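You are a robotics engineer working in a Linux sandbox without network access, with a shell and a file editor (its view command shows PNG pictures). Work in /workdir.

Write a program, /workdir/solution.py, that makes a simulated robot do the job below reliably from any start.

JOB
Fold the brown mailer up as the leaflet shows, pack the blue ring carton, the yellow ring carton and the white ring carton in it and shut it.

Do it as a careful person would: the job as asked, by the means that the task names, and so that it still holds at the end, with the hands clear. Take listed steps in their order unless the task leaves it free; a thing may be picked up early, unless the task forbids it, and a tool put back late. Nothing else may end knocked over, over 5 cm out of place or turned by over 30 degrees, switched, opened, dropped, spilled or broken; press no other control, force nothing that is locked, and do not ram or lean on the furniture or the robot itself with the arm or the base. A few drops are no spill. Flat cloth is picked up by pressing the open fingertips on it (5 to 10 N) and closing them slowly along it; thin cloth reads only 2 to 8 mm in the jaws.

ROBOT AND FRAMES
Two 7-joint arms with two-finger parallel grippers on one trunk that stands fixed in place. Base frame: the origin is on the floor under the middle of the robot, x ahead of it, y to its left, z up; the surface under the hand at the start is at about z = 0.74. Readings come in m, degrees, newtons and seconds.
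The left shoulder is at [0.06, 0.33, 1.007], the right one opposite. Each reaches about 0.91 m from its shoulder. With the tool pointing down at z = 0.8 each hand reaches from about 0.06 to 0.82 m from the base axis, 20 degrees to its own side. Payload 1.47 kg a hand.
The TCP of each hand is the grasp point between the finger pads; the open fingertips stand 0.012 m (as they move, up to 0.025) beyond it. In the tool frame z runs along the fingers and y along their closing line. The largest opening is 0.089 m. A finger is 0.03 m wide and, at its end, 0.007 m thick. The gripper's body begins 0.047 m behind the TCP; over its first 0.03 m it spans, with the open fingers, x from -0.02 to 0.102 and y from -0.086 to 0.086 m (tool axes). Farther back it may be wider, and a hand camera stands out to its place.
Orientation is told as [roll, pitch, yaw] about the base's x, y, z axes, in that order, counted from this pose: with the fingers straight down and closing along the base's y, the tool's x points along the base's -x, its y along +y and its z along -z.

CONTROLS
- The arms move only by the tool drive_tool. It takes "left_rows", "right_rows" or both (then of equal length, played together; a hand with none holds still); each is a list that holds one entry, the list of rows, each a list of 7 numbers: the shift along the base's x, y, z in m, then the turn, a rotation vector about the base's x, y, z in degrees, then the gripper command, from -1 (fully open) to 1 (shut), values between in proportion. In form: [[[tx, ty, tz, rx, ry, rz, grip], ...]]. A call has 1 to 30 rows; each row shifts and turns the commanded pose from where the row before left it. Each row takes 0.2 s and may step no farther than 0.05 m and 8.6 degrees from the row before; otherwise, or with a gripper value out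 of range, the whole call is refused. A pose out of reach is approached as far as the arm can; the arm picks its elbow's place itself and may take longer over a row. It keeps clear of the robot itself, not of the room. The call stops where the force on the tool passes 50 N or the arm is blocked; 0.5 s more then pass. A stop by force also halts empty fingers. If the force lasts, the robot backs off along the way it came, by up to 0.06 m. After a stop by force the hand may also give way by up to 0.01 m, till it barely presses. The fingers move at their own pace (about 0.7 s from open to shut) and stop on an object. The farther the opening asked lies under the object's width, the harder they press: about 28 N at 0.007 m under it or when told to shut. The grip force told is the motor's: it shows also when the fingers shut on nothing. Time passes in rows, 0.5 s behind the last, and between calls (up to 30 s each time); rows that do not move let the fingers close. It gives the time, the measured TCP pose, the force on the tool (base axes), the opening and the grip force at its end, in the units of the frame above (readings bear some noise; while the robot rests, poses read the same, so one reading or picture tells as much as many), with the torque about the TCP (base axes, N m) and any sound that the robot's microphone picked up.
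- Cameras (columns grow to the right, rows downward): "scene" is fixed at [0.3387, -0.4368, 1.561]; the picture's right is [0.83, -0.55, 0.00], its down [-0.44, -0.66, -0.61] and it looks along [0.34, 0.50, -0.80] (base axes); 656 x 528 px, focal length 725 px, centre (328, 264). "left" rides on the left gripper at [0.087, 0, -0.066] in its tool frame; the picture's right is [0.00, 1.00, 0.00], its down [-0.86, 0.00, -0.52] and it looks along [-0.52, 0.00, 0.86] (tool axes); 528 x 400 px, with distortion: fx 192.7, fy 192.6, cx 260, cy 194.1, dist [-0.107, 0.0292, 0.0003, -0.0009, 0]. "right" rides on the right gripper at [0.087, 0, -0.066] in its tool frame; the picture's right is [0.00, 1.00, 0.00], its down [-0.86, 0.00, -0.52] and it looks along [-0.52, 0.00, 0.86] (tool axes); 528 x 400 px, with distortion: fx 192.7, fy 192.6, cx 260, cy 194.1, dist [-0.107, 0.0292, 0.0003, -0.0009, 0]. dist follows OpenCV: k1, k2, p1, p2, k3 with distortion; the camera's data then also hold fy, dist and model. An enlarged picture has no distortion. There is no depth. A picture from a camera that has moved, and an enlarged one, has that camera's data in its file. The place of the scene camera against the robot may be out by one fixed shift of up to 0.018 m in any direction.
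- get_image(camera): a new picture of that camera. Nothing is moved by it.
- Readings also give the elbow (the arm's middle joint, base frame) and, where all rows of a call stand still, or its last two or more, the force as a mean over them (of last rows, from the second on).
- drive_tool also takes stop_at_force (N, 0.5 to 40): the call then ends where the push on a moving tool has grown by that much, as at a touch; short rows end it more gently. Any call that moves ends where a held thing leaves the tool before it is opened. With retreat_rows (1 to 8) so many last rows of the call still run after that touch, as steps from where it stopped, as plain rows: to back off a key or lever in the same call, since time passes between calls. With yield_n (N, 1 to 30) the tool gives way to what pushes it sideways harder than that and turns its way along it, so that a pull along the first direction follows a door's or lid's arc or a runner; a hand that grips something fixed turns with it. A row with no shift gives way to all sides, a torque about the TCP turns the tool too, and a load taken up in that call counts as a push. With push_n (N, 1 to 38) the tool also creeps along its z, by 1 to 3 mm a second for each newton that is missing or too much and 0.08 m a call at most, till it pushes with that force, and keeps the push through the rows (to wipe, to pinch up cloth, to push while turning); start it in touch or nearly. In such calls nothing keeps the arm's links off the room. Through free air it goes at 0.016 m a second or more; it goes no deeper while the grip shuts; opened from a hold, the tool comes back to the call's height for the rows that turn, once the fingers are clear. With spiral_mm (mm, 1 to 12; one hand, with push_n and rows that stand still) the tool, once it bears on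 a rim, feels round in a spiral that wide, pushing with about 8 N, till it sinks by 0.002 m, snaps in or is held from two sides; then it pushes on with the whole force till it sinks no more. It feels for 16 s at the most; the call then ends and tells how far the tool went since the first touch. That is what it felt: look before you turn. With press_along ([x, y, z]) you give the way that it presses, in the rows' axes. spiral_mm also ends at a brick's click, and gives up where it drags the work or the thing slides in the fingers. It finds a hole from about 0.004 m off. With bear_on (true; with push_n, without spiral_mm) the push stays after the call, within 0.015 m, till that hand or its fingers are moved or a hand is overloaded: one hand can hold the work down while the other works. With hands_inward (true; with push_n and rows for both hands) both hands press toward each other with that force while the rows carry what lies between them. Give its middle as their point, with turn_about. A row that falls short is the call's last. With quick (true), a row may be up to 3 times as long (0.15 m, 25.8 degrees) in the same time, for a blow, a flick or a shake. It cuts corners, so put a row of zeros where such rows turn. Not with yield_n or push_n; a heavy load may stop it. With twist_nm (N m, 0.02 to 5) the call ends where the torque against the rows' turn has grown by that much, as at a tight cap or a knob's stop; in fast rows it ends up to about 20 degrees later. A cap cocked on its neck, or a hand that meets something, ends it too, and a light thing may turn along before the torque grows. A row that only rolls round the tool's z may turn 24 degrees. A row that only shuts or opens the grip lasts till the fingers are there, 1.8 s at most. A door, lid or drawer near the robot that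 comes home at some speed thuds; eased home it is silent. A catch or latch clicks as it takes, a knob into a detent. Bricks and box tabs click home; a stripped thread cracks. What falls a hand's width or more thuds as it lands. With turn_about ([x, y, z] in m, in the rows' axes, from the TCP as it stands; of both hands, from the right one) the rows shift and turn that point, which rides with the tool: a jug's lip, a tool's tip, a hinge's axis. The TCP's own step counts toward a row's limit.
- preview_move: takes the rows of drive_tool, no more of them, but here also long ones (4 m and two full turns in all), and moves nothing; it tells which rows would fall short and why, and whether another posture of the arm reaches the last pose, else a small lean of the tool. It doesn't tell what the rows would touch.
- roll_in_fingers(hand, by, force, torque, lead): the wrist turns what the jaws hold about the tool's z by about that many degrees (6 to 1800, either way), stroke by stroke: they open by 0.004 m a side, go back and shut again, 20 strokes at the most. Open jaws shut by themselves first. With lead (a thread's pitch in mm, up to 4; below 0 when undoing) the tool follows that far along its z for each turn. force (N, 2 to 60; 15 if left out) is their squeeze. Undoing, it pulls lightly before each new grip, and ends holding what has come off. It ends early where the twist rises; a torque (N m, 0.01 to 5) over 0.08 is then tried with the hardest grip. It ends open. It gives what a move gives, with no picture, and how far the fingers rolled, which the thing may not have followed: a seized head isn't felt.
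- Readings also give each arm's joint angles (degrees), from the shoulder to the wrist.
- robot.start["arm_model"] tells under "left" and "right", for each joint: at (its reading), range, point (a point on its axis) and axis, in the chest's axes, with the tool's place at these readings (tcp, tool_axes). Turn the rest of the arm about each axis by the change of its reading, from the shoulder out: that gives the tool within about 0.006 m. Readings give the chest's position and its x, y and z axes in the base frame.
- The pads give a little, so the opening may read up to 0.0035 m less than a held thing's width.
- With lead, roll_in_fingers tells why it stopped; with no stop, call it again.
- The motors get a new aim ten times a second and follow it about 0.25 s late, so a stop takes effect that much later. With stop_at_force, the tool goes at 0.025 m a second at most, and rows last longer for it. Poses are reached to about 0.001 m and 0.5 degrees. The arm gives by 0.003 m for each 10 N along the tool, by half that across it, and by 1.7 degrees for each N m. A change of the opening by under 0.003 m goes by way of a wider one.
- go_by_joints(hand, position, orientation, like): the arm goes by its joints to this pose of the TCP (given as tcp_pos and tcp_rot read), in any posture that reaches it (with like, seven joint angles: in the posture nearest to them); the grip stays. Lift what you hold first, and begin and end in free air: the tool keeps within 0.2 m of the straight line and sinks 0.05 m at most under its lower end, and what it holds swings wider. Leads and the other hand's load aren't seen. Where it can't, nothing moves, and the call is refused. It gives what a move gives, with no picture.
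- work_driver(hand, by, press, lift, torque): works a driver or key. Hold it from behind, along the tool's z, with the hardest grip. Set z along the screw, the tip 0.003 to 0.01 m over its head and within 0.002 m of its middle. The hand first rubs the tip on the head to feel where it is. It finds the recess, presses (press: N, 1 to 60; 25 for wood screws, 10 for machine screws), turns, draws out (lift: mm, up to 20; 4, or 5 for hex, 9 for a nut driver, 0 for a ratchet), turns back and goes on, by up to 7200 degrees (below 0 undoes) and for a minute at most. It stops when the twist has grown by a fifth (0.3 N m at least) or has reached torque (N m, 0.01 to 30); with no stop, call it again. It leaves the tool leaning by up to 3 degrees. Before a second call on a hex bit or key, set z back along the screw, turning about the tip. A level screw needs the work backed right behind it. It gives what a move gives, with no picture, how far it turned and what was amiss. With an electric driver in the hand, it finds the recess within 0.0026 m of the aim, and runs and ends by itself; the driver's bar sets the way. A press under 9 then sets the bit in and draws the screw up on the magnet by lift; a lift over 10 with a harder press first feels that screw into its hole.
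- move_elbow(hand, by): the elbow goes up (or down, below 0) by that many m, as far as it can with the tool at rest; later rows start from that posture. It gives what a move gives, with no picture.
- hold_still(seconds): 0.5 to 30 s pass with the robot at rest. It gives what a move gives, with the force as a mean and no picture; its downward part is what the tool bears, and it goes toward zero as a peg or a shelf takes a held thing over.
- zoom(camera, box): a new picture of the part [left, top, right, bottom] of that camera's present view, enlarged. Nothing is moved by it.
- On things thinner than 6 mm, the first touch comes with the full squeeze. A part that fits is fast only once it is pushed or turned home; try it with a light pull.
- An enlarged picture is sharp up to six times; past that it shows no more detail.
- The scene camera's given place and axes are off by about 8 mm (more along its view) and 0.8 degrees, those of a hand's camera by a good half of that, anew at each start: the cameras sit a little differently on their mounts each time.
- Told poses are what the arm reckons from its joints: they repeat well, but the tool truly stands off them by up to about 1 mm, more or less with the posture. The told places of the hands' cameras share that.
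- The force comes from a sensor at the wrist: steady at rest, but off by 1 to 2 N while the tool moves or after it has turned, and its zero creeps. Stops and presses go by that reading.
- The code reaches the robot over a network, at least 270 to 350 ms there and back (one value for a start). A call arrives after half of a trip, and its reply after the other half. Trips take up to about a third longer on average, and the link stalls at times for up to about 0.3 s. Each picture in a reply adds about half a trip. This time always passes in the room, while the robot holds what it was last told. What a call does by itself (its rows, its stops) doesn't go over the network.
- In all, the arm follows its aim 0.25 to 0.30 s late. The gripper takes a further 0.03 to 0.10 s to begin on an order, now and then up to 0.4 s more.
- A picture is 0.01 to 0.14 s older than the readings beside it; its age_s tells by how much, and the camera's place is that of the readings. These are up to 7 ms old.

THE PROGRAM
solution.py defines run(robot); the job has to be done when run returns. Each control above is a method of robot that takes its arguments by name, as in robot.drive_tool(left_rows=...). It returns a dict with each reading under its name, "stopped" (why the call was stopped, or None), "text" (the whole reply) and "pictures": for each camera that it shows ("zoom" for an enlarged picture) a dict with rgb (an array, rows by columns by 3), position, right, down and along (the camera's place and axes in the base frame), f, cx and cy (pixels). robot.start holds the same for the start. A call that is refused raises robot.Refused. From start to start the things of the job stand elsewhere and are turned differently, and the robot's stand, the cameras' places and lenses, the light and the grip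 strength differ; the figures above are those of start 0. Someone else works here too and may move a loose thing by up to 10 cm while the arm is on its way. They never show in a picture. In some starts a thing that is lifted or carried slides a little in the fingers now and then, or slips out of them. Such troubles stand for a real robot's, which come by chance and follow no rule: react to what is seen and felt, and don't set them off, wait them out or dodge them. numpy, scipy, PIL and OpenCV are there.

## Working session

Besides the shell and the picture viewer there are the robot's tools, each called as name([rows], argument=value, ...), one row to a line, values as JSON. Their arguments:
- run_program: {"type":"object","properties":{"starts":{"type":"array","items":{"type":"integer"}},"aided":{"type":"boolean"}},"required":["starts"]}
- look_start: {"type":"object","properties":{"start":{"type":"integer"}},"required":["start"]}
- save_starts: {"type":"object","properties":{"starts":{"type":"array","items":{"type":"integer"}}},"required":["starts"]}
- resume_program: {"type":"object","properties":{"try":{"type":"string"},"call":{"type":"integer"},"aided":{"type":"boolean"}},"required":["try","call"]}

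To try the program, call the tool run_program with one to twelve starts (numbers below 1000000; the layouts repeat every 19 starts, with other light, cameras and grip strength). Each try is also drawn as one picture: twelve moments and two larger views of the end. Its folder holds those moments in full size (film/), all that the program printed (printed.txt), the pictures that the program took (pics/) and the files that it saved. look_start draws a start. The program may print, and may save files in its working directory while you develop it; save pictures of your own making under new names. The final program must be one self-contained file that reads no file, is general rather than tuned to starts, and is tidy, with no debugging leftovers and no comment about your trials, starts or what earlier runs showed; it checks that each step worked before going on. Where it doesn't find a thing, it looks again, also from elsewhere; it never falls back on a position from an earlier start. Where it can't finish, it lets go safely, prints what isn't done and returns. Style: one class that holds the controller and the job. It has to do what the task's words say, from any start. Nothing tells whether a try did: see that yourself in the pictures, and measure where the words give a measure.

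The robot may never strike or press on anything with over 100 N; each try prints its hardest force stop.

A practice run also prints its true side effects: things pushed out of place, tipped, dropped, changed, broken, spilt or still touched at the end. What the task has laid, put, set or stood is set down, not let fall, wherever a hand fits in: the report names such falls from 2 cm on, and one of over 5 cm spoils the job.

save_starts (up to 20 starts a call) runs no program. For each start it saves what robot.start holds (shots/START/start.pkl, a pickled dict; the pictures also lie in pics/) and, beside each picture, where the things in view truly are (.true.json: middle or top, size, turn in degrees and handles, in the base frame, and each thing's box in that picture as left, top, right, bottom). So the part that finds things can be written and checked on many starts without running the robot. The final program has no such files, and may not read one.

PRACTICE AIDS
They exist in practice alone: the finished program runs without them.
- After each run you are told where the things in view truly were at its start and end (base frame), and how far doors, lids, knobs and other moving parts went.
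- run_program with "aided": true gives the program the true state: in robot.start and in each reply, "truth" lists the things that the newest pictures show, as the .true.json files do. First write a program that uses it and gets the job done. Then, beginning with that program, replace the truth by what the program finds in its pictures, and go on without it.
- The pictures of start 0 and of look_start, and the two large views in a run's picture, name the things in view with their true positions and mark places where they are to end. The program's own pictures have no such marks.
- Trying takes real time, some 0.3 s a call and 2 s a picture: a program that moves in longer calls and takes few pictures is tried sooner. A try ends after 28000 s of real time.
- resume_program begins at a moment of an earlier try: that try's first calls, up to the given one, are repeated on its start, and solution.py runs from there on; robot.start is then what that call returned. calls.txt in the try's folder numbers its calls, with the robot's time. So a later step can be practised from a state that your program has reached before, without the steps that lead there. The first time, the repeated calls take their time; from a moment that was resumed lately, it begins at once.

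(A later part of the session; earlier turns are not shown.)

```bash
cd /workdir/dev && cat p/see.py p/fold.py
```

```text
    # ---- Seeing ----

    def view_of(self, hand, picture):
        view = make_view(picture, self.cast[hand])
        view.hand, view.error = hand, self.camera_error[hand]
        pose = self.measured(hand)
        palm = project(view, tcp_of(pose) + tool_axes(pose) @ (27, 0, -44))
        view.hidden[max(int(palm[1]), 0):] = True
        other = self.measured(HANDS[hand == "left"])
        for low, high in hand_boxes(other[6]):
            points = other[:3] + np.array(list(itertools.product(*np.linspace(low, high, 5).T))) @ tool_axes(other).T
            points = points[(points - view.position) @ view.axes[:, 2] > 20]
            if len(points):
                view.hidden |= cv2.fillConvexPoly(np.uint8(view.hidden), cv2.convexHull(np.int32(project(view, points))), 1) > 0
        view.brown[view.hidden] = 0
        return view

    def look(self, hands=HANDS):
        return [self.view_of(hand, self.robot.get_image(camera=hand)["pictures"][hand]) for hand in hands]

    def lookouts(self, hands=HANDS):
        """Views from where the hands are, then from further spots high over the table."""
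        yield self.look(hands)
        for x, apart, yaw in ((430, 170, 10), (480, 330, 30), (600, 250, 180)):
            high = {hand: np.r_[min(pose[0], 560), pose[1], self.table + 250, pose[3:]] for hand, pose in self.aim.items()}
            aside = {"left": max(high["left"][1], 220), "right": min(high["right"][1], -120)}
            self.move({hand: [pose, np.r_[pose[0], aside[hand], pose[2:]]] for hand, pose in high.items()})
            for hand, sign in SIGNS.items():
                self.swing(hand, sign * 180)
                self.move({hand: np.r_[x, 50 + sign * apart, self.table + 250, self.aim[hand][3:]]})
                self.swing(hand, sign * yaw)
            yield self.look()

    def top_view(self, view, xs, ys, height=0):
        """The colours of a level grid above the table; NaN where the camera can't see it."""
        pixels = project(view, np.stack(np.broadcast_arrays(xs[:, None], ys, self.table + height), -1))
        return np.where(sample(view.hidden, pixels, 1)[..., None] > 0, np.nan, sample(view.rgb, pixels, np.nan))

    def table_edge(self, views):
        """The x at which the coloured floor gives way to the grey table, if that is in view."""
        xs, ys = np.arange(150.0, 650), np.arange(-300.0, 500, 5)
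        votes = 0
        for view in views:
            tint = np.log(self.top_view(view, xs, ys)).std(2)
            votes = votes + np.nan_to_num(np.clip(tint[:-6], 0.04, 0.14) - np.clip(tint[6:], 0.04, 0.14)).sum(1)
        return xs[3 + votes.argmax()] if votes.max() > 1 else None

    def search_mailer(self, views, middle, spans):
        """The place at which the mailer's panels lie most fully on brown."""
        points = np.vstack([points for points, _ in folded(self.folds, dots).values()])

        def score(places):
            return sum(sample(view.brown, project(view, placed(points, places, self.table))).mean(1) for view in views)

        return search(score, middle, spans, (22, 22, 10))[0]

    def fit_mailer(self, views, place, calibrate=()):
        """Fit the outlines of the mailer's firm panels to the views, and with them the named hands' cameras.

        Gives the place and the share of the outlines that fits.
        """
        shape = folded(self.folds)
        values = np.r_[place, np.zeros(6 * len(calibrate))]
        doubt = np.tile((0.2, 0.2, 0.2, 2, 2, 2), len(calibrate))

        def misfits(values):
            for hand, error in zip(calibrate, values[3:].reshape(-1, 6)):
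                self.camera_error[hand][:] = error
            return np.concatenate([(project(view, placed(points, values[:3], self.table)) * normals).sum(1) - borders
                                   for view, (points, normals, borders, _) in zip(views, matches)])

        for reach in (14, 10, 6, 4, 3):
            matches = [match_edges(view, shape, self.firm, values[:3], self.table, reach) for view in views]
            if sum(len(match[0]) for match in matches) < 25:
                return place, 0
            values = least_squares(lambda v: np.r_[misfits(v), v[3:] * doubt], values, loss="cauchy", f_scale=reach / 4).x
        return np.r_[values[:2], wrap(values[2])], (abs(misfits(values)) < 2).sum() / sum(match[3] for match in matches)

    def locate(self):
        """Find the mailer anew, at or near its last place; gives the views that show it."""
        for views in self.lookouts():
            place, share = self.fit_mailer(views, self.place)
            if share < 0.8:
                shifts = itertools.product((0, -80, 80), (0, -80, 80), (0,))
                guesses = [place, *(self.search_mailer(views, self.place + shift, (45, 45, 40)) for shift in shifts)]
                place, share = max((self.fit_mailer(views, guess) for guess in guesses), key=lambda fit: fit[1])
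            if share >= 0.6:
                self.place = place
                return views
        raise RuntimeError("the mailer is not to be seen as it should be")

    def inspect(self):
        """Stand back with both hands and look at the mailer."""
        self.travel({hand: self.home(hand, pose[3] if abs(pose[3]) > 150 else 0) for hand, pose in self.aim.items()}, height=85)
        self.settle()
        return self.locate()

    def seen_fold(self, views, name, folds):
        """The angle of one of the folds at which the mailer covers the brown in the views best."""
        def agreement(angle):
            outlines = [placed(outline, self.place, self.table) for outline, _ in folded({**folds, name: angle}).values()]
            return sum((view.brown * silhouette(view, outlines)).sum() for view in views) - abs(angle - folds[name])

        return max(range(-30, 121, 5), key=agreement)

    def confirm(self, expected):
        """Look whether the creases are bent as expected, each given as (usual angle, least angle)."""
        self.folds.update({name: usual for name, (usual, _) in expected.items()})
        views = self.inspect()
        for name in expected:
            self.folds[name] = self.seen_fold(views, name, self.folds)
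        for name, (_, least) in expected.items():
            if self.folds[name] < least:
                raise RuntimeError(f"the {name[0]} stands at only {self.folds[name]} degrees")

    def carton_spots(self, view, colour):
        """Middles of carton-sized patches of this colour on the table."""
        xs, ys = self.edge + np.arange(0.0, 460, 3), np.arange(-620.0, 680, 3)
        top = np.nan_to_num(self.top_view(view, xs, ys, 20), nan=0.9)
        ground = cv2.medianBlur(np.clip(100 * top[..., 1], 1, 255).astype(np.uint8), 51) / 100
        mask = cv2.morphologyEx(np.uint8(tone(top, colour, ground) > 0.5), cv2.MORPH_CLOSE, np.ones((17, 17), np.uint8))
        _, _, stats, middles = cv2.connectedComponentsWithStats(mask)
        spots = [(xs[0], ys[0]) + 3 * middle[::-1] for middle, stat in zip(middles, stats) if stat[4] > 80 and max(stat[2:4]) < 50]
        labels = self.carton_spots(view, "blue") + self.carton_spots(view, "yellow") if colour == "white" else []
        return [spot for spot in spots if all(np.linalg.norm(spot - label) > 35 for label in labels)]

    def fit_carton(self, view, colour, spot):
        """The carton that shows best near this spot: its place, its size as it lies, and how clearly it shows."""
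        ring = np.array([(*spot + polar(65, angle), self.table) for angle in range(0, 360, 10)])
        ground = np.percentile(sample(view.rgb[..., 1], project(view, ring), 0.5), 65)
        tones = np.maximum(tone(view.rgb, colour, ground), tone(view.rgb, "white", ground))
        tones, fits = cv2.morphologyEx(tones, cv2.MORPH_CLOSE, np.ones((7, 7), np.uint8)), []
        sides = 0.2 if colour == "white" else 1
        for size in CARTON_LIES:
            place, score = search(lambda places: carton_score(view, tones, sides, size, places, self.table),
                                  (*spot, 0), (18, 18, 90), (3, 3, 7.5))
            fits.append(SimpleNamespace(place=place, size=size, score=score - 0.08 * CARTON_LIES.index(size)))
        return max(fits, key=lambda fit: fit.score)

    def seen_carton(self, views, colour):
        """The likeliest carton of this colour in the views, if any."""
        known = [self.cartons[colour].place[:2]] if colour in self.cartons else []
        fits = [self.fit_carton(view, colour, spot) for view in views for spot in self.carton_spots(view, colour) + known]
        return max((fit for fit in fits if fit.score > 0.45), default=None,
                   key=lambda fit: fit.score - np.linalg.norm(fit.place[:2] - [*known, self.place[:2]][0]) / 2000)

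    def find_carton(self, colour, lookouts):
        for views in lookouts:
            carton = self.seen_carton(views, colour)
            if carton:
                self.cartons[colour] = carton
                return carton
        raise RuntimeError(f"the {colour} carton is not to be seen")

    def survey(self):
        """Find the table's edge, the blank and the cartons, and learn from the blank how the cameras sit."""
        for far in self.lookouts():
            self.edge = self.table_edge(far)
            if self.edge:
                guess = self.search_mailer(far, (self.edge + 200, 0, 0), (200, 350, 180))
                self.place, share = self.fit_mailer(far, guess, calibrate=HANDS)
                if share > 0.7:
                    break
        else:
            raise RuntimeError("no flat blank is to be seen on the table")
        middle, near = placed((0, 50, FREE_HEIGHT + 20), self.place, self.table), []
        for yaw in (210, 30):
            for hand, sign in SIGNS.items():
                self.swing(hand, sign * yaw)
            self.move({hand: np.r_[middle + (-20, sign * 150, 0), sign * yaw, 0, 0, 0] for hand, sign in SIGNS.items()}, rest=1)
            near += self.look()
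        self.place, share = self.fit_mailer(far + near, self.place, calibrate=HANDS)
        if share < 0.85:
            raise RuntimeError("the views of the blank don't agree")
        self.edge = self.table_edge(far + near)
        ys = [self.find_carton(colour, itertools.chain([far + near], self.lookouts())).place[1] for colour in CARTON_SEATS]
        self.work_y = np.clip((min(ys) + max(ys)) / 2, 0, 90)

    # ---- Sliding the blank ----

    def cage(self, hold, place, slack, height):
        """Poses with each hand's fingers in a notch of the blank; hold gives the notches and the hands' yaws against it."""
        return {hand: np.r_[placed([*notch + slack * np.sign(notch), height + 1.2], place, self.table),
                            place[2] + yaw, polar(11 * np.sign(notch[0]), place[2] + 90), 0]
                for hand, notch, yaw in zip(HANDS, *hold)}

    def cage_fits(self, hold, place):
        poses = self.cage(hold, place, 0, 0)
        across = poses["left"] - poses["right"]
        nearest = self.edge + 4 - 9 * abs(np.cos(np.radians(place[2])))
        return across[1] > 0.55 * abs(across[0]) and all(
            pose[0] > nearest and in_reach(hand, pose) and 5 < spin(hand, pose) < 250 for hand, pose in poses.items())

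    def plan_stroke(self, goal):
        """The hold that takes the blank farthest toward goal, and the places on its way."""
        middles = [place + np.r_[polar(50, place[2]), 0] for place in (self.place, goal)]
        if abs(self.place[2]) > 65:
            middles.insert(1, np.r_[self.edge + 175, np.sign(self.place[2]) * np.array([-60, 55])])
        way = [middle - np.r_[polar(50, middle[2]), 0] for start, end in zip(middles, middles[1:])
               for middle in np.linspace(start, end, int(np.linalg.norm((end - start) * (1, 1, 3.5)) / 4.5) + 2)]
        holds = itertools.product([*NOTCH_PAIRS, *NOTCH_PAIRS[:, ::-1]], itertools.product((0, 180, -180, 360), (0, -180, 180, -360)))
        strokes = [(hold, list(itertools.takewhile(lambda place: self.cage_fits(hold, place), way))) for hold in holds]
        return max(strokes, key=lambda stroke: len(stroke[1]))

    def slide_blank(self):
        """Bring the blank square before the robot, with its front wall hanging over the table's edge."""
        goal = np.array([self.edge + 84, self.work_y, 0])
        for _ in range(8):
            if (abs(self.place - goal) < (4, 12, 2.5)).all():
                return
            hold, way = self.plan_stroke(goal + np.sign(goal - self.place) * (3, 0, 0))
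            if not way:
                break
            self.travel(self.cage(hold, way[0], 7, 70), height=70)
            self.locate()
            if (abs(wrap(self.place - way[0])) > (8, 8, 3)).any():
                continue
            way[0] = way[0] + wrap(self.place - way[0])
            self.travel(self.cage(hold, way[0], 7, 8), height=35)
            self.settle()
            self.move(self.cage(hold, way[0], 7, 0), step=4)
            stages = [(way[0], 7), (way[0], 7), (way[0], 4), *((place, 0.7) for place in way), (way[-1], 5)]
            self.move({hand: [self.cage(hold, *stage, 0)[hand] for stage in stages] for hand in HANDS}, step=7, push_n=3)
            self.move(self.cage(hold, way[-1], 7, 70))
            self.settle()
            self.place = way[-1]
            self.locate()
        raise RuntimeError("the blank did not get to its place")

    # ---- Back and front walls ----

    def behind_lid(self, angle):
        y, z = polar(125, angle) + polar(np.interp(angle, (15, 90), (26, 15)), angle - 90) + (57.4, 1.5)
        return self.pose((100, y, z), np.interp(angle, (60, 120), (-90, -180)), (np.interp(angle, (60, 120), (62, 50)), 0))

    def on_back_wall(self, angle, x=75, radius=45):
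        y, z = polar(radius, angle) + polar(5.5, angle - 90) + (57.4, 1.5)
        return self.pose((x, y, z), -180, (40, 0), at=(-12, 5, -4))

    def under_front_wall(self, angle):
        y, z = polar(51, angle) + polar(1.5, angle - 90) + (57.4, 1.5)
        lean, depth = np.interp(angle, (40, 100), (-20, -10)), np.interp(angle, (0, 100), (24, 18))
        return self.pose((65, -y, z), -180, (5, lean), at=(16, 0, -depth))

    def on_front_wall(self, angle):
        y, z = polar(45, angle) + polar(1.5, angle - 90) + (57.4, 1.5)
        return self.pose((65, -y, z), -180, (5, -10), at=(15.5, 0, -1))

    def overbend(self, on_wall, angles):
        """Push a wall far past upright, so that it springs back to nearly upright."""
        for angle in angles:
            self.move({"right": on_wall(angle)}, step=3)
            if np.linalg.norm(self.force("right")) > 28:
                break

    def raise_back_wall(self):
        """Tip the blank over the table's edge, get under the lid, hold the base down and swing the lid up."""
        self.side = 1
        self.slide_blank()
        self.firm = side_wall(-1) + side_wall(1)
        self.travel({"left": self.pose((-25, -106, 12), 0, (-10, 0), at=(-14, 0, 0)),
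                     "right": self.pose((150, 180, 19), -90, (62, 0))}, height=60)
        self.shift("left", (0, 0, -20), step=2.5, rest=2)
        self.move({"right": self.pose((100, 180, 19), -90, (62, 0))}, step=15)
        self.shift("left", (0, 0, 20), step=3)
        self.travel({"left": self.pose((-15, -35, 23), 0, (0, -30), OPEN, at=(14, 0, 0))}, height=45)
        self.press("left", 20)
        self.move({"right": [self.behind_lid(angle) for angle in range(20, 121, 5)]}, step=11)
        self.move({"right": [self.on_back_wall(120, x, radius) for x, radius in ((85, 95), (75, 62), (75, 45))]}, step=10)
        self.overbend(self.on_back_wall, (150, 155, 160, 165, 170))
        away = [self.pose(point, -180, (45, 0)) for point in ((80, 70, 45), (100, 140, 45), (190, 140, 60))]
        self.move({"right": [self.on_back_wall(angle) for angle in (150, 135, 120)] + away}, step=12)
        self.let_go("left")
        self.confirm({("back", 0): (70, 50), ("lid", 0): (0, -30)})

    def raise_front_wall(self):
        """Hold the base down and lift the wall from below the table's edge."""
        overhangs = self.under_front_wall(20)[0] < self.edge - 20
        lowest = self.table + (-40 if overhangs else 9)
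        self.travel({"left": self.pose((-50, 2, 9), 0, (1, -6), OPEN, at=(14, 0, 0))}, height=70)
        self.press("left", 6, 27)
        self.travel({"right": self.pose((65, -135, 60), -180, (5, -10))}, height=60)
        self.move({"right": [at_least(self.pose((65, y, z), -180, (5, -20)), lowest) for y, z in ((-134, 8), (-121, -27))]}, step=12)
        self.move({"right": [at_least(self.under_front_wall(angle), lowest) for angle in range(0, 101, 10)]}, step=5)
        self.overbend(self.on_front_wall, (120, 138, 144))
        self.move({"right": [self.on_front_wall(angle) for angle in (135, 120, 100, 80, 60)]}, step=12)
        self.shift("right", self.along((0, -15, 40)))
        self.let_go("left")
        self.confirm({("front", 0): (70, 50)})

    # ---- Ears ----

    def hold_front_wall(self):
        self.travel({self.holder: self.pose((-55, -66, 24), 270, (-10, 0), 50)}, height=75)
        self.move({self.holder: self.pose((-55, -57.4, 24), 270, (-10, 0), CARD)}, step=3)
        self.pinch(self.holder, "front wall")
        self.shift(self.holder, (0, 0, -2.5), rest=1)

    def keep_handy(self):
        """While the front wall stands free, pull the mailer by it to where both hands work well, if it isn't there."""
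        if self.folds.get(("front", 0), 0) < 50 or self.lid_lowered():
            return
        x, y, turn = self.place
        if not max(self.edge + 62, 420) < x < max(self.edge + 90, 575) or abs(y - self.work_y) > 35 or abs(turn) > 10:
            self.hold_front_wall()
            self.place = np.array([max(self.edge + 72, 450), self.work_y, 0])
            self.move({self.holder: [above(self.aim[self.holder], 2.5), self.pose((-55, -57.4, 24), 270, (-10, 0))]}, step=8)
            self.let_go(self.holder)
            self.inspect()

    def on_ear(self, end, angle, radius=36):
        """Behind the back (end 1) or front (end -1) ear, which is bent by this angle."""
        x, y = polar(radius, angle) + polar(1.5, angle - 90)
        lean = (np.interp(angle, (30, 120), (28, 5)), np.interp(angle, (50, 140), (0, -27))) if end > 0 else (5, 0)
        return self.pose((92.6 + x, end * (59 - y + 6.5 * np.cos(np.radians(angle))), 27), -270, lean, at=(-15, 0, -2))

    def fold_ears(self, side):
        self.side = side
        self.hold_front_wall()
        for end, bend in ((1, 174), (-1, 153)):
            start = self.offset(self.on_ear(end, 0, 33), (0, end * 38, 0))
            self.travel({self.worker: self.offset(start, (20, 0, 50))}, height=65)
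            self.move({self.worker: start}, step=20)
            self.move({self.worker: [self.on_ear(end, angle) for angle in np.linspace(0, bend, 12)]}, step=10)
            way = [self.on_ear(end, angle) for angle in (140, 110, 80, 50)]
            self.move({self.worker: way + [above(self.on_ear(end, 30, 75), 50)]}, step=20)
        self.let_go(self.holder)
        self.confirm({("back ear", side): (80, 55), ("front ear", side): (80, 55)})

    # ---- Side walls ----

    def hold_side_wall(self, y, z, lean):
        self.travel({self.holder: self.pose((-97, y, z), 0, (0, lean), 36)}, height=80)
        self.move({self.holder: self.pose((-92.4, y, z), 0, (0, lean), 5.5)}, step=2, rest=3)
        if self.opening(self.holder) < 7:
            raise RuntimeError("the fingers missed the side wall")
        self.shift(self.holder, (0, 0, -1))

    def on_side_wall(self, x, z, lean=0, opening=60):
        """The back edge of the inner fingertip at (x, z)."""
        return self.pose((x, -3, z), 0, (lean, 0), opening, at=(0, opening / 2 + 6.5, 0))

    def under_side_wall(self, angle):
        x, z = polar(110, angle) + (104.3, -np.interp(angle, (20, 90), (26, 20)))
        return self.on_side_wall(x, z, np.interp(angle, (20, 45), (0, 10)))

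    def over_side_wall(self, angle):
        x, z = polar(np.interp(angle, (0, 90), (40, 49)), 90 + angle) + polar(np.interp(angle, (0, 90), (1.5, 5)), angle)
        return self.on_side_wall(95.8 + x, 56.5 + z, 10)

    def astride_side_wall(self, angle):
        x, z = polar(np.interp(angle, (100, 150), (40, 46)), 90 + angle) + polar(1.5, angle)
        x, z = x + 89, z + np.interp(angle, (160, 180), (56.5, 59))
        lean = np.interp(angle, (110, 160), (10, 0))
        opening = (np.interp(angle, (100, 130), (108, 97.3)) - x) / np.cos(np.radians(lean))
        return self.pose((x, -3, z), 0, (lean, 0), opening, at=(0, opening / 2, 0))

    def lift_side_wall(self):
        """Tip the mailer with the holding hand, get a finger under the flat side wall and push it upright."""
        self.firm = side_wall(-self.side) + [("base", 0), ("front", 0)] * (self.side > 0)
        level = self.aim[self.holder]
        tilted = [above(self.turned(level, (-95.8, 0, 0), (0, -1, 0), tilt), tilt / 3) for tilt in range(8)]
        self.travel({self.worker: self.on_side_wall(228, 5)}, height=70)
        self.move({self.holder: tilted[1::2]}, rest=1)
        self.move({self.worker: self.on_side_wall(212, 8)}, step=5)
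        self.move({self.worker: [self.under_side_wall(angle) for angle in range(20, 91, 5)], self.holder: tilted[6::-1]}, step=12)

    def square_walls(self):
        """Pull the front and back walls upright by their ears, then hold them so by the ears of the other side."""
        worker, holder = self.worker, self.holder
        self.travel({worker: self.pose((98, 6, 30), opening=30)}, height=120)
        self.move({worker: self.pose((92.6, 6, 30), opening=CARD)}, step=2)
        self.pinch(worker, "ears")
        self.shift(worker, self.along((0, -3, -21)), step=4, rest=2)
        self.hold_height(worker, self.table + 5.5)
        self.grip(holder, 30)
        self.travel({holder: self.pose((2, -2, 9), 270, (-12, 0), 7, at=(-14, 0, 0))}, height=70)
        self.press(holder, 6, 26)
        self.hold_height(worker, self.table + 5.5)
        relief = 3.3 if self.force(worker)[2] > 14 else 1.5
        self.move({worker: above(self.measured(worker), relief)}, step=4, rest=1)
        self.hold_height(worker, self.aim[worker][2])
        self.let_go(holder)
        self.travel({holder: self.pose((-97, 2, 18), opening=30)}, height=80)
        self.move({holder: self.pose((-92.6, 2, 18), opening=10)}, step=2)
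        self.press(holder, 15)
        self.pinch(holder, "ears")

    def roll_side_wall(self):
        """Roll the upright wall's inner half over the ears, squeeze it down and seat it."""
        hand, self.clicks = self.worker, 0
        self.move({hand: [self.over_side_wall(angle) for angle in range(10, 91, 10)]}, step=10)
        self.move({hand: [self.astride_side_wall(angle) for angle in (100, 110, 120, 130, 140, 150, 158, 166, 173, 180)]}, step=3)
        self.grip(hand, 0, rest=2)
        for _ in range(TRIES):
            if self.opening(hand) > 11:
                self.move({hand: [self.pose((92.4, -3, 16), 0, (lean, 0)) for lean in (4, 8, 4, 0, -3, 0)]}, rest=2)
        if not 7 < self.opening(hand) < 11:
            raise RuntimeError("the inner wall did not go down")
        self.seat_side_wall()
        self.folds.update({**BOXED, ("top", self.side): 90})
        self.firm += side_wall(self.side) + [("base", 0)]
        self.confirm({("outer", self.side): (90, 70), ("inner", self.side): (90, 70)})

    def seat_side_wall(self):
        """With the fingers astride the rolled wall, press it down with the palm, last with the other hand's grip eased."""
        hand = self.worker
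        leaning, seating = self.pose((92.4, 10, 34), 0, (0, -35), 12), self.pose((92.4, 28, 23), 0, (0, -35), 9.5)
        self.grip(hand, 12)
        for push in (24, 28, 32):
            self.move({hand: [leaning, seating]}, step=6)
            self.press(hand, 8, push)
            self.move({hand: seating}, step=6)
            if self.clicks >= 2:
                break
        self.grip(self.holder, 12)
        self.press(hand, 8, 30)
        self.move({hand: [seating, np.r_[leaning[:6], 30], self.pose((92.4, -3, 24), opening=30)]}, step=10)
        self.let_go(*HANDS)

    def latch_side_wall(self):
        if not self.clicks:
            self.travel({self.worker: self.pose((92.4, -3, 24), opening=30)}, height=80)
            self.seat_side_wall()
            self.inspect()
        if not self.clicks:
            raise RuntimeError("the tabs were not heard to click")

    def make_first_side_wall(self):
        self.side = -1
        self.hold_front_wall()
        self.lift_side_wall()
        away = [self.on_side_wall(215, 60), self.on_side_wall(215, 120)]
        self.move({self.worker: [self.under_side_wall(angle) for angle in (75, 60, 45)] + away})
        self.square_walls()
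        self.grip(self.worker, 10)
        self.travel({self.worker: self.pose((130, -3, 110), opening=60)}, height=110)
        if self.seen_fold(self.look([self.worker]), ("front", 0), {**self.folds, **BOXED}) < 80:
            raise RuntimeError("the front wall sprang back")
        self.travel({self.worker: self.on_side_wall(222, 20, 10)}, height=110)
        self.move({self.worker: [self.under_side_wall(angle) for angle in range(30, 91, 5)]}, step=12)
        self.roll_side_wall()

    def make_second_side_wall(self):
        self.side = 1
        self.hold_side_wall(-3, 26, 0)
        self.lift_side_wall()
        self.roll_side_wall()
```

```bash
cd /workdir/dev && cat p/lid.py p/tail.py p/dbg.py; cat mk.sh fin.sh res.py rep.py m_real.py
```

```text
    # ---- Lid ----

    def lid_lowered(self):
        return self.folds.get(("lid", 0), 0) > 15

    def on_lid(self, pose):
        """A pose made for an upright lid, leaned back with the open lid."""
        return self.turned(pose, (0, 60, 56.8), (-1, 0, 0), 17)

    def astride_flap(self, bend, opening=0, back=0):
        x, z = polar(back, 30) + (48, 193)
        return self.on_lid(self.turned(self.pose((x, 60, z), -270, (52, 0), opening), (0, 60, 168.3), (1, 0, 0), bend))

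    def bend_flap(self):
        self.side = -1
        self.hold_side_wall(-28, 35, -12)
        self.travel({"left": self.astride_flap(0, 60, 65)}, height=200)
        self.move({"left": self.astride_flap(0, 60)}, step=20)
        self.pinch("left", "flap")
        self.move({"left": [self.astride_flap(bend) for bend in np.linspace(7, 105, 15)]}, step=10)
        self.move({"left": [self.astride_flap(bend) for bend in np.linspace(98, 56, 7)]}, step=10)
        self.grip("left", 30)
        self.move({"left": [self.astride_flap(56, 30, 65), self.pose((150, -10, 200), -270, (30, 0), 30)]})
        self.let_go("right")
        self.confirm({("lid", 0): (-15, -30), ("flap", 0): (55, 30)})

    def astride_wing(self, bend, opening=0, back=0):
        x, z = polar(back, 45) + (115, 123)
        return self.on_lid(self.turned(self.pose((x, 60, z), -90, (45, 0), opening), (84.4, 60, 0), (0, 0, -1), bend))

    def on_wing(self, x, forward, opening=42):
        """The inner corner of the front finger's pad at this offset from the wing's crease."""
        return self.on_lid(self.pose((84.4 + x, 60 - forward, 118), -90, (50, 0), opening, at=(15, -opening / 2, 0)))

    def fold_wing(self, side):
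        """Twist the wing forward, then squeeze it flat against the lid, from where it springs back to square."""
        self.side = side
        hand = self.worker
        self.hold_side_wall(-28, 35, -12)
        self.travel({hand: self.astride_wing(0, 46, 55)}, height=150)
        self.move({hand: self.astride_wing(0, 46)}, step=20)
        self.pinch(hand, "wing")
        self.move({hand: [self.astride_wing(bend) for bend in np.linspace(7, 84, 12)]}, step=10)
        self.move({hand: [self.astride_wing(bend) for bend in np.linspace(77, 42, 6)]}, step=10)
        self.grip(hand, 26)
        self.move({hand: [self.astride_wing(42, 26, 50), self.on_wing(56, 24), self.on_wing(42, 8)]}, step=20)
        self.move({hand: [self.on_wing(28, 20), self.on_wing(16, 25), self.on_wing(0, 24)]}, step=8)
        self.move({hand: [self.on_wing(-12, 24, 32), self.on_wing(-22, 21, 26), self.on_wing(-28, 15, 18)]}, step=6)
        self.move({hand: self.on_wing(-28, 6, 7)}, step=4, rest=1)
        self.move({hand: [self.on_wing(-26, 20, 34), self.on_wing(0, 30), self.on_wing(45, 30)]}, step=15)
        self.let_go(self.holder)
        self.confirm({("lid", 0): (-15, -30), ("wing", side): (90, 70)})

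    def over_box(self, y, z, lean, opening):
        """The middle of the front fingertip at (y, z), with the jaws closing from front to back."""
        pose = self.pose((22, y, z), -90, (12, 0), opening, at=(-12, -opening / 2 - 3.2, -1.5))
        return self.turned(pose, (0, y, z), (1, 0, 0), lean)

    def on_flap(self, gape, bend, opening=30):
        """The front fingertip on the outside of the flap, with the lid open by gape and the flap bent by bend."""
        slope = gape - bend
        y, z = polar(111.5, gape) + polar(np.interp(slope, (-85, 50), (26, 33)), slope) + polar(5, slope + 90)
        return self.over_box(np.interp(bend, (75, 95), (56.5, 61)) - y, 56.8 + z, np.interp(slope, (-10, 40), (15, 0)), opening)

    def behind_box(self, *point):
        return self.pose(point, 180, (-14, 10), 80, at=(-16, 0, -4))

    def under_flap(self, angle, x=62):
        y, z = polar(128, angle)
        return self.pose((x, 58 - y, 37 + z), -90, (55, 0))

    def reopen_lid(self):
        """Hold the box down by a corner and swing the lid up again by its flap."""
        self.travel({"right": self.pose((-93, -48, 64), 0, (-45, 0), at=(0, 7, 0)), "left": self.under_flap(18, 150)})
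        self.press("right", 6, 12)
        self.move({"left": [self.under_flap(angle) for angle in range(18, 129, 10)]}, step=12)
        self.move({"left": [self.under_flap(angle) for angle in (110, 90, 70)] + [self.under_flap(70, 180)]}, step=20)
        self.let_go("right")
        self.confirm({("lid", 0): (-10, -30), ("flap", 0): (55, 30)})
        self.keep_handy()

    def tuck_flap(self):
        """Lead the lid down by its flap and tuck that behind the front wall, while the other hand backs the box."""
        self.side = -1
        if self.lid_lowered():
            self.confirm({("lid", 0): (55, -30)})
            if self.folds["lid", 0] >= 75:
                return
            self.reopen_lid()
        self.travel({"right": self.behind_box(-215, 85, 50)}, height=90)
        self.travel({"left": self.offset(self.on_flap(120, 55), (150, 0, 0))})
        self.move({"left": self.on_flap(120, 55)}, step=20)
        self.move({"left": [self.on_flap(gape, np.interp(gape, (80, 105), (72, 55))) for gape in (*range(110, 49, -10), 42)]}, step=10)
        self.folds["lid", 0] = 25
        self.move({"right": [self.behind_box(-10, 85, 40), self.behind_box(-10, 60, 40)]}, step=25)
        for stage in ((39, 85, 40), (37, 97, 50), (34, 109, 60), (27, 114, 70), (16, 113, 70)):
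            self.move({"left": self.on_flap(*stage)}, step=4)
        for stage in ((-52, 62, 3, 66), (-72, 62, 3, 86), (-72, 48, 8, 86), (-64, 44, 9, 66)):
            self.move({"left": self.over_box(*stage)}, step=4)
        self.let_go(*HANDS)
        self.folds.update({("flap", 0): 90})
        self.confirm({("lid", 0): (90, 75)})

    def shut_lid(self):
        self.travel({"left": self.pose((0, -36, 80))}, height=80)
        self.shift("left", (0, 0, -27), step=2, stop_at_force=10, rest=2)
        self.shift("left", (0, 0, 30), step=5)
        self.confirm({("lid", 0): (90, 85)})


def run(robot):
    Packer(robot).work()

import sys,pickle,traceback,time
SH={'front wall':'F','back wall':'B','lid':'lid','tuck flap':'tuck'}; KEY={'front wall':('front',0),'back wall':('back',0),'lid':('lid',0),'tuck flap':('flap',0)}
for sd,sg in (('left',-1),('right',1)):
    for a,b_,c in (('front ear','fe','front ear'),('back ear','be','back ear'),('outer wall','o','outer'),('wall top','t','top'),('inner wall','i','inner'),('lid wing','w','wing')):
        SH[sd+' '+a]=sd[0].upper()+b_; KEY[sd+' '+a]=(c,sg)
fm=lambda v,d=0:'('+' '.join(f'{x:.{d}f}' for x in v)+')'
class Dbg(Packer):
    CHEAT=False
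    def __init__(s,real):
        s.log=open('log.txt','w'); s.fake=type(real).__name__=='Sim'; s.shown={}; s.T={}; s.n=0; s.nl=0; s.heard=''; rec=open('rec.txt','w')
        def note(r):
            t=r.get('truth') or []
            s.T.update({x['name']:x for x in (t['things'] if isinstance(t,dict) else t)})
            if r.get('heard'): s.heard+=f" [{r['heard']}]"
            if r.get('stopped'): s.heard+=f" <{r['stopped'][8:90]}>"
            if 'left_tcp_pos' in r: print(repr([[list(map(float,r[h+x])) for x in ('_tcp_pos','_tcp_rot','_joint angles')] for h in HANDS]),file=rec,flush=True)
            return r
        class W:
            Refused=real.Refused; start=real.start
            def __getattr__(w,n):
                def f(**k):
                    r=getattr(real,n)(**k); s.n+=1; return note(r)
                return f
        note(real.start)
        if 'left_tcp_pos' not in real.start: W.start=W().hold_still(seconds=0.5)
        if not all(h in W.start.get('pictures',{}) for h in HANDS): W.start={**W.start,'pictures':{h:{'rgb':np.full((9,9,3),99,np.uint8)} for h in HANDS}}
        Packer.__init__(s,W()); s.real=real
    def true_place(s,name='brown mailer'):
        m=s.T.get(name); return m and np.array([m['centre'][0]*1000,m['centre'][1]*1000,wrap(m['yaw']+90)])
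    def true_folds(s): return {v:s.T['brown mailer '+k]['now'] for k,v in KEY.items() if 'brown mailer '+k in s.T}
    def out(s,*a): print(*a,file=s.log,flush=True)
    def say(s,tag,hs=HANDS):
        pl=np.zeros(3) if s.place is None else s.place; M=rotation([0,0,1],pl[2]-90); o=np.r_[pl[:2],s.table]
        t=f"{s.n} {tag} t{s.reading['time_s']:.0f} "
        for h in HANDS:
            if h in hs or np.linalg.norm(s.force(h))>8: t+=h[0].upper()+fm((s.measured(h)[:3]-o)@M)+'f'+fm(s.force(h)@M)+(f"w{s.opening(h):.1f} " if 1<s.opening(h)<88 else ' ')
        m=s.T.get('brown mailer')
        if m:
            u='M'+fm((np.array(m['centre'])*1000-o)@M)+f"{wrap(s.true_place()[2]-pl[2]):.0f}/{m['tilt']:.0f} "
            if u!=s.shown.get('M'): t+=u; s.shown['M']=u
        for k,v in SH.items():
            if 'brown mailer '+k in s.T:
                a=s.T['brown mailer '+k]['now']
                if abs(a-s.shown.get(v,0))>0.9: t+=f'{v}={a:.0f} '; s.shown[v]=a
        for c in CARTON_SEATS:
            m=s.T.get(c+' ring carton')
            if m:
                u=np.r_[np.array(m['centre'])*1000,m['yaw']+90,m['tilt']]
                if abs(u-s.shown.get(c,0)).max()>2.5: t+=c[0]+fm(u)+' '; s.shown[c]=u
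        if s.fake and s.real.notes: t+=' !'+' '.join(f'{k}={v:.0f}' for k,v in s.real.notes.items()); s.real.notes={}
        s.out(t.replace('-0 ','0 ').replace('-0)','0)')+s.heard); s.heard=''
    def where(s):
        f=sys._getframe(2); n=[]
        while f and f.f_code.co_name not in ('attempt','main'):
            if f.f_code.co_name!='move': n.append((f.f_code.co_name,f.f_lineno-f.f_code.co_firstlineno))
            f=f.f_back
        small=('shift','grip','pinch','press','travel','overbend','let_go','inspect','set_down','lookouts')
        i=next((i for i,x in enumerate(n) if x[0] not in small),len(n)-1)
        return (f'{n[i][0]}+{n[i][1]}'+(':'+n[i-1][0] if i else '')) if n else 'main'
    def move(s,ways,*a,**k):
        try: return Packer.move(s,ways,*a,**k)
        finally: s.say(s.where(),ways)
    def state(s):
        r=lambda v:None if v is None else np.round(v,3).tolist()
        return dict(aim={h:r(v) for h,v in s.aim.items()},camera_error={h:r(v) for h,v in s.camera_error.items()},cast={h:r(v) for h,v in s.cast.items()},table=s.table,edge=r(s.edge),work_y=r(s.work_y),place=r(s.place),folds=s.folds,firm=s.firm,cartons={c:(r(v.place),v.size) for c,v in s.cartons.items()},side=s.side)
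    def restore(s,d):
        s.__dict__.update(d); s.place=np.array(s.place); s.aim={h:np.array(v) for h,v in s.aim.items()}; s.camera_error={h:np.array(v) for h,v in s.camera_error.items()}
        s.cartons={c:SimpleNamespace(place=np.array(p),size=z) for c,(p,z) in s.cartons.items()}
    def attempt(s,words,*a):
        print(repr((words,s.n,s.state())),file=open('states.txt','a')); s.out('==',words,s.n); return Packer.attempt(s,words,*a)
    def let_go_safely(s):
        s.out('TROUBLE',str(sys.exc_info()[1])[:200])
        if not s.fake: s.robot.get_image(camera='scene')
        Packer.let_go_safely(s)
    def look(s,hands=HANDS):
        if s.fake: return [None]
        P={h:s.robot.get_image(camera=h)['pictures'][h] for h in hands}
        pickle.dump(dict(pics={h:{**p,'rgb':cv2.imencode('.png',p['rgb'])[1]} for h,p in P.items()},state=s.state(),reading={k:v for k,v in s.reading.items() if k.endswith(('_pos','_rot','width'))},T=s.T,where=s.where()),open(f'look{s.n:03d}.pkl','wb'))
        return [s.view_of(h,p) for h,p in P.items()]
    def fit_mailer(s,views,place,calibrate=()):
        if s.fake: return s.true_place()+s.noise(),1
        p,q=Packer.fit_mailer(s,views,place,calibrate); t=s.true_place()
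        s.out('  fit',fm(p,1),f'q{q:.2f}','' if t is None else 'err'+fm(wrap(p-t),1),*(fm(s.camera_error[h],1) for h in calibrate))
        if s.CHEAT and not calibrate and (q<0.7 or (abs(wrap(p-t))>(3,3,2)).any()): s.out('  CHEAT place'); return t,1
        return p,q
    def noise(s): return 0
    def seen_fold(s,views,name,folds):
        t=s.true_folds().get(name)
        if s.fake: return t
        a=Packer.seen_fold(s,views,name,folds); s.out('  fold',name,a,'true',t)
        return t if s.CHEAT and t is not None else a
    def seen_carton(s,views,c):
        t=s.true_place(c+' ring carton'); tr=SimpleNamespace(place=t,size=CARTON_LIES[0])
        if s.fake: return tr
        f=Packer.seen_carton(s,views,c); e=None if t is None or not f else np.r_[(f.place-t)[:2],wrap((f.place-t)[2],180)]
        s.out('  carton',c,f and f'{fm(f.place)} {f.size} {f.score:.2f}','' if e is None else 'err'+fm(e,1))
        if s.CHEAT and t is not None and (not f or abs(e).max()>8 or f.size!=tr.size): s.out('  CHEAT carton'); return tr
        return f
    def table_edge(s,v):
        e=s.real.edge*1000 if s.fake else Packer.table_edge(s,v); s.out('  edge',e); return e
    def search_mailer(s,*a): return s.true_place() if s.fake else Packer.search_mailer(s,*a)
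    def main(s): s.work()
def run(robot):
    s=Dev(robot)
    try: s.main()
    except Exception as e: s.out('EXC',[(f.name,f.lineno) for f in traceback.extract_tb(e.__traceback__)[1:]],repr(e)[:300])
    s.say('END'); s.out('FOLDS',{SH[k]:round(s.T['brown mailer '+k]['now']) for k in SH if 'brown mailer '+k in s.T})
    return s
#!/bin/bash
# dev build: stdin = class Dev(Dbg)
cd /workdir/dev/p; (cat head.py job.py move.py see.py carry.py fold.py lid.py dbg.py; cat) > /workdir/solution.py
#!/bin/bash
cd /workdir/dev/p; cat head.py job.py move.py see.py carry.py fold.py lid.py tail.py > ${1:-/workdir/solution.py}
"""res.py RUN START WORDS [LASTWORDS] -> builds dev solution that resumes there"""
import sys,subprocess
from numpy import array
import numpy as np
run,n,words=sys.argv[1:4]; last=sys.argv[4] if len(sys.argv)>4 else 'press the lid'
for l in open(f'/workdir/runs/{run}_start{n}/states.txt'):
    w,call,st=eval(l)
    if words in w: break
else: sys.exit('no such step')
words={'shut the lid':'tuck the flap in'}.get(words,words)
extra=sys.stdin.read() if not sys.stdin.isatty() else ''
src=f'''class Dev(Dbg):
    CHEAT=False
    def main(s):
        s.restore({st!r}); s.work()
    def steps(s):
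        S=Packer.steps(s); i=next(i for i,x in enumerate(S) if {words!r} in x[0]); j=next(i for i,x in enumerate(S) if {last!r} in x[0]); return S[i:j+1]
{extra}'''
subprocess.run(['/workdir/dev/mk.sh'],input=src.encode()); print(w,'call',call)
def rep(f,*pairs):
    f='/workdir/dev/p/'+f+'.py'; s=open(f).read()
    for a,b in zip(pairs[::2],pairs[1::2]):
        assert s.count(a)==1,(s.count(a),a); s=s.replace(a,b)
    open(f,'w').write(s)
def cut(f,a,b,new):
    f='/workdir/dev/p/'+f+'.py'; s=open(f).read(); i=s.index(a); j=s.index(b,i) if b else len(s); open(f,'w').write(s[:i]+new+s[j:])
class Dev(Dbg):
    CHEAT=False
```

```bash
cd /workdir/runs && awk '/== pack the yellow/,0' 052_start109/log.txt | cut -c1-210 | head -90
```

```text
== pack the yellow carton 278
279 approach+4:travel t610 L(-200 -27 156)f(0 0 0)w45.2 M(1 1 1)0/0 
281 approach+4:travel t615 L(-450 -31 154)f(0 0 0) 
282 approach+4:travel t618 L(-448 -31 102)f(0 0 0) 
  carton yellow (497 489 -90) (38, 60, 28) 0.89 err(-0.7 -0.5 0.0)
284 pick+2:travel t620 L(-449 -32 102)f(0 0 0)w63.6 
285 pick+3 t624 L(-449 -31 12)f(0 0 0)w63.6 
286 pick+7:grip t626 L(-449 -31 12)f(0 0 0)w37.9 
287 lay_in+12 t631 L(-181 -13 87)f(0 -1 0)w30.4 y(509 244 754 186 0)  <in row 21 (left hand): the held thing left the tool; the commanded pose is now the>
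TROUBLE stopped in row 21 (left hand): the held thing left the tool; the commanded pose is now the measured one
290 <lambda>+0:let_go t634 L(-185 -13 87)f(0 0 0)w30.4 R(210 -32 156)f(0 0 0)w29.5 
291 <lambda>+0:let_go t635 L(-185 -13 87)f(0 0 0)w30.4 R(210 -32 155)f(0 0 0)w29.5 
292 <lambda>+0:let_go t636 L(-185 -13 87)f(0 0 0)w30.4 R(210 -32 156)f(0 0 0)w29.5 
293 inspect+2:travel t638 L(-202 -29 154)f(0 0 -1)w30.4 R(210 -32 156)f(0 0 0)w29.5 
  fit (532.0 29.5 0.5) q1.00 err(-1.0 0.5 -0.5)
296 approach+4:travel t641 L(-181 -25 156)f(0 0 0) 
297 approach+4:travel t644 L(-181 -25 103)f(0 0 0) 
  carton yellow (509 244 5) (38, 60, 28) 0.91 err(-0.4 0.0 -1.0)
299 pick+2:travel t646 L(-214 -33 103)f(0 0 0)w64.0 
300 pick+3 t651 L(-214 -33 13)f(0 0 0)w64.0 
301 pick+7:grip t653 L(-214 -33 13)f(0 0 0)w37.9 
302 lay_in+12 t656 L(-83 -13 87)f(1 -1 0)w32.3 y(510 167 770 148 90)  <in row 14 (left hand): the held thing left the tool; the commanded pose is now the>
TROUBLE stopped in row 14 (left hand): the held thing left the tool; the commanded pose is now the measured one
305 <lambda>+0:let_go t660 L(-88 -11 88)f(0 0 0)w30.4 R(210 -32 157)f(0 0 0)w29.5 
306 <lambda>+0:let_go t661 L(-88 -11 88)f(0 0 0)w30.4 R(210 -32 157)f(0 0 0)w29.5 
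307 <lambda>+0:let_go t662 L(-88 -11 88)f(0 0 0)w30.4 R(210 -32 157)f(0 0 0)w29.5 
308 inspect+2:travel t663 L(-203 -27 154)f(0 0 0)w30.4 R(210 -32 156)f(0 0 0)w29.5 
  fit (532.1 29.8 0.6) q0.96 err(-0.9 0.8 -0.4)
311 approach+4:travel t666 L(-82 -24 155)f(0 0 0) 
312 approach+4:travel t669 L(-83 -25 103)f(0 0 0) 
  carton yellow (528 179 55) (38, 60, 28) 0.52 err(18.4 11.6 87.0)
314 approach+8:travel t672 L(-199 -29 156)f(0 0 0) 
315 approach+4:travel t675 L(-138 -10 157)f(0 0 0) 
316 approach+4:travel t678 L(-138 -10 103)f(0 0 0) 
  carton yellow (515 181 57) (38, 60, 28) 0.61 err(4.6 14.1 88.7)
318 pick+2:travel t680 L(-141 -23 103)f(0 0 0)w64.0 
319 pick+3 t684 L(-142 -23 14)f(0 0 0)w64.0 
320 pick+7:grip t686 L(-141 -23 13)f(0 0 0)w30.0 
321 pick+9:grip t687 L(-141 -23 13)f(0 0 0)w64.0 
TROUBLE the fingers don't hold the carton by its sides
323 <lambda>+0:let_go t688 L(-141 -23 16)f(0 0 0)w64.0 R(210 -32 157)f(0 0 0)w29.5 
324 <lambda>+0:let_go t690 L(-141 -23 16)f(0 0 0)w64.0 R(210 -32 157)f(0 0 0)w29.5 
325 <lambda>+0:let_go t691 L(-141 -23 86)f(0 0 0)w64.0 R(210 -32 157)f(0 0 0)w29.5 
326 inspect+2:travel t694 L(-200 -28 156)f(0 0 0)w64.0 R(211 -32 155)f(0 0 0)w29.5 
  fit (531.9 29.6 0.5) q0.96 err(-1.1 0.6 -0.5)
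329 approach+4:travel t697 L(-143 -22 156)f(0 0 0) 
330 approach+4:travel t700 L(-142 -23 102)f(0 0 0) 
  carton yellow (515 183 53) (38, 60, 28) 0.60 err(7.1 14.0 86.3)
332 pick+2:travel t702 L(-144 -23 103)f(0 0 0)w64.0 
333 pick+3 t707 L(-145 -23 13)f(0 0 0)w64.0 
334 pick+7:grip t708 L(-145 -23 13)f(0 0 0)w30.0 y(506 170 770 145 90) 
335 pick+9:grip t709 L(-145 -23 13)f(0 0 0)w64.0 
TROUBLE the fingers don't hold the carton by its sides
337 <lambda>+0:let_go t711 L(-146 -24 15)f(0 0 0)w64.0 R(211 -32 156)f(0 0 0)w29.5 
338 <lambda>+0:let_go t712 L(-146 -24 15)f(0 0 0)w64.0 R(211 -32 156)f(0 0 0)w29.5 
339 <lambda>+0:let_go t713 L(-145 -24 85)f(0 0 0)w64.0 R(211 -32 156)f(0 0 0)w29.5 
340 inspect+2:travel t716 L(-201 -28 157)f(0 0 0)w64.0 R(210 -32 155)f(0 0 0)w29.5 
  fit (532.2 29.9 0.4) q0.96 err(-0.8 0.9 -0.6)
343 approach+4:travel t719 L(-144 -23 155)f(1 0 0) M(1 1 1)1/0 
344 approach+4:travel t722 L(-144 -23 102)f(0 0 0) 
  carton yellow (516 183 58) (38, 60, 28) 0.60 err(9.9 13.3 -86.7)
346 pick+2:travel t724 L(-143 -21 103)f(0 0 0)w64.0 
347 pick+3 t729 L(-143 -22 12)f(0 0 0)w64.0 
348 pick+7:grip t730 L(-143 -22 12)f(0 0 0)w30.0 
349 pick+9:grip t732 L(-143 -22 12)f(0 0 0)w64.0 
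TROUBLE the fingers don't hold the carton by its sides
351 <lambda>+0:let_go t733 L(-143 -22 13)f(0 0 0)w64.0 R(210 -32 155)f(0 0 0)w29.5 
352 <lambda>+0:let_go t734 L(-143 -22 13)f(0 0 0)w64.0 R(210 -32 155)f(0 0 0)w29.5 
353 <lambda>+0:let_go t736 L(-144 -21 85)f(0 0 0)w64.0 R(210 -32 155)f(0 0 0)w29.5 
353 END t736 L(-144 -21 85)f(0 0 0)w64.0 R(210 -32 155)f(0 0 0)w29.5 
FOLDS {'F': 89, 'B': 87, 'lid': -15, 'tuck': 0, 'Lfe': 90, 'Lbe': 90, 'Lo': 90, 'Lt': 90, 'Li': 90, 'Lw': 0, 'Rfe': 90, 'Rbe': 90, 'Ro': 90, 'Rt': 90, 'Ri': 89, 'Rw': 9}
```

```bash
cd /workdir/runs && grep -n "square_walls" 052_start112/log.txt | cut -c1-200 | head -40; echo; grep -n "square_walls" 052_start105/log.txt | cut -c1-200 | head -30
```

```text
183:187 square_walls+3:travel t409 L(-98 6 120)f(0 0 0)w30.0 Lbe=80 
184:188 square_walls+3:travel t414 L(-99 6 30)f(0 0 0)w30.0 
185:189 square_walls+4 t415 L(-93 6 31)f(0 1 0)w3.2 M(1 1 2)1/0 Lfe=89 Lbe=89 Lo=34 
186:190 square_walls+5:pinch t421 L(-93 6 31)f(0 1 0)w3.2 M(1 1 1)1/0 
187:191 square_walls+6:shift t424 L(-91 4 16)f(0 -2 16)w2.7 F=91 B=72 Lfe=90 Lbe=90 
190:194 square_walls+8:grip t429 L(-90 4 6)f(-2 -4 23)w3.2 R(55 -57 22)f(0 0 0)w30.0 M(2 -1 2)-0/0 
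191:195 square_walls+9:travel t431 L(-90 4 6)f(0 -3 21)w3.2 R(12 -2 70)f(0 0 0)w8.1 M(2 0 2)-0/0 
192:196 square_walls+9:travel t435 L(-90 4 5)f(-1 -4 23)w3.2 R(12 -1 7)f(0 0 0)w8.1 
193:197 square_walls+10:press t438 L(-90 4 5)f(-1 -2 20)w3.2 R(11 0 5)f(1 -4 26)w7.6 M(2 0 1)-0/0 
194:198 square_walls+10:press t439 L(-90 4 5)f(-1 -3 21)w3.2 R(11 0 5)f(-1 -1 23)w7.3 Lo=33 
195:199 square_walls+10:press t440 L(-90 5 5)f(-1 -2 20)w3.2 R(11 0 5)f(0 -1 26)w7.6 
196:200 square_walls+13 t442 L(-91 4 7)f(1 4 0)w3.2 R(11 0 5)f(0 -2 27)w7.6 M(1 1 1)-0/0 F=91 Lbe=89 Lo=30 
199:203 square_walls+15:let_go t447 R(11 1 7)f(0 1 2)w5.9 M(2 -1 3)-0/1 
200:204 square_walls+15:let_go t448 R(11 0 7)f(0 1 2)w30.0 M(2 -2 3)-1/1 
201:205 square_walls+15:let_go t450 R(11 0 85)f(0 0 0)w30.0 M(2 0 4)-0/0 
202:206 square_walls+16:travel t452 R(200 -35 156)f(-1 0 0)w30.0 
203:208 square_walls+16:travel t460 R(96 2 80)f(0 -2 -2)w30.0 
204:209 square_walls+16:travel t464 R(96 2 17)f(0 0 0)w30.0 
205:210 square_walls+17 t465 R(92 1 18)f(0 0 0)w10.0 Rfe=89 Rbe=89 
206:211 square_walls+18:press t468 R(92 2 3)f(1 -2 17)w10.5 M(1 1 3)-0/1 
207:212 square_walls+18:press t470 R(92 2 3)f(2 -2 21)w10.5 
208:213 square_walls+19:pinch t476 R(91 3 3)f(1 -2 21)w3.5 Rfe=93 Rbe=93 

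166:168 square_walls+3:travel t387 L(-98 6 120)f(0 0 0)w29.9 M(0 0 2)0/0 Lbe=84 Lo=38 
167:169 square_walls+3:travel t392 L(-98 6 29)f(0 0 0)w29.9 M(0 0 1)0/0 
168:170 square_walls+4 t393 L(-93 6 30)f(-1 0 0)w3.2 Lfe=90 Lbe=90 Lo=36 
169:171 square_walls+5:pinch t399 L(-93 6 30)f(0 0 0)w3.2 
170:172 square_walls+6:shift t402 L(-91 4 17)f(-2 -3 16)w3.2 M(0 0 1)-1/0 F=91 B=77 Lfe=91 Lbe=91 
176:178 square_walls+8:grip t412 L(-90 4 5)f(-1 -4 19)w3.2 R(55 -57 22)f(0 0 0)w29.9 M(1 -1 1)-1/0 Lo=33 
177:179 square_walls+9:travel t414 L(-90 4 5)f(-1 -4 19)w3.2 R(12 -3 70)f(0 0 0)w8.1 M(1 -1 2)-1/0 
178:180 square_walls+9:travel t417 L(-90 4 5)f(-1 -2 18)w3.2 R(12 -3 6)f(-1 0 0)w8.1 M(1 0 1)-1/0 
179:181 square_walls+10:press t420 L(-90 4 5)f(-1 -2 18)w3.2 R(11 -1 5)f(1 -3 20) Lo=32 
180:182 square_walls+10:press t421 L(-90 4 5)f(0 -1 18)w3.2 R(11 -1 5)f(1 -3 23) 
181:183 square_walls+10:press t423 L(-90 4 4)f(0 -2 17)w3.2 R(11 -1 5)f(0 0 23) 
187:189 square_walls+13 t432 L(-91 4 5)f(0 2 0)w3.2 R(11 -1 5)f(0 -1 23) 
190:193 square_walls+15:let_go t438 R(11 -1 6)f(0 0 2)w8.1 M(1 -1 2)-1/0 F=91 Lfe=90  <in row 5 (right hand): the held thing left the tool; the commanded pose is now the>
191:193 square_walls+15:let_go t438 R(11 -1 6)f(0 0 2)w8.1 
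192:194 square_walls+15:let_go t439 R(11 -1 6)f(0 1 2)w29.6 M(1 0 2)-1/0 lid=-15 
193:195 square_walls+15:let_go t441 R(11 -1 85)f(0 0 0)w29.9 
194:196 square_walls+16:travel t443 R(203 -32 155)f(0 1 -1)w29.9 
195:198 square_walls+16:travel t452 R(98 2 80)f(2 2 -2)w29.9 
196:199 square_walls+16:travel t456 R(98 2 18)f(0 0 0)w29.9 
197:200 square_walls+17 t457 R(93 2 18)f(0 0 0)w9.9 M(1 0 2)0/0 Rfe=87 Rbe=87 
198:201 square_walls+18:press t460 R(93 2 3)f(2 -3 16)w9.9 
199:202 square_walls+18:press t461 R(93 2 3)f(1 -1 18)w9.6 
200:203 square_walls+18:press t463 R(93 2 3)f(2 -2 22)w9.9 
201:204 square_walls+19:pinch t465 R(93 3 3)f(3 -2 21)w2.9 Rfe=90 Rbe=90 
```

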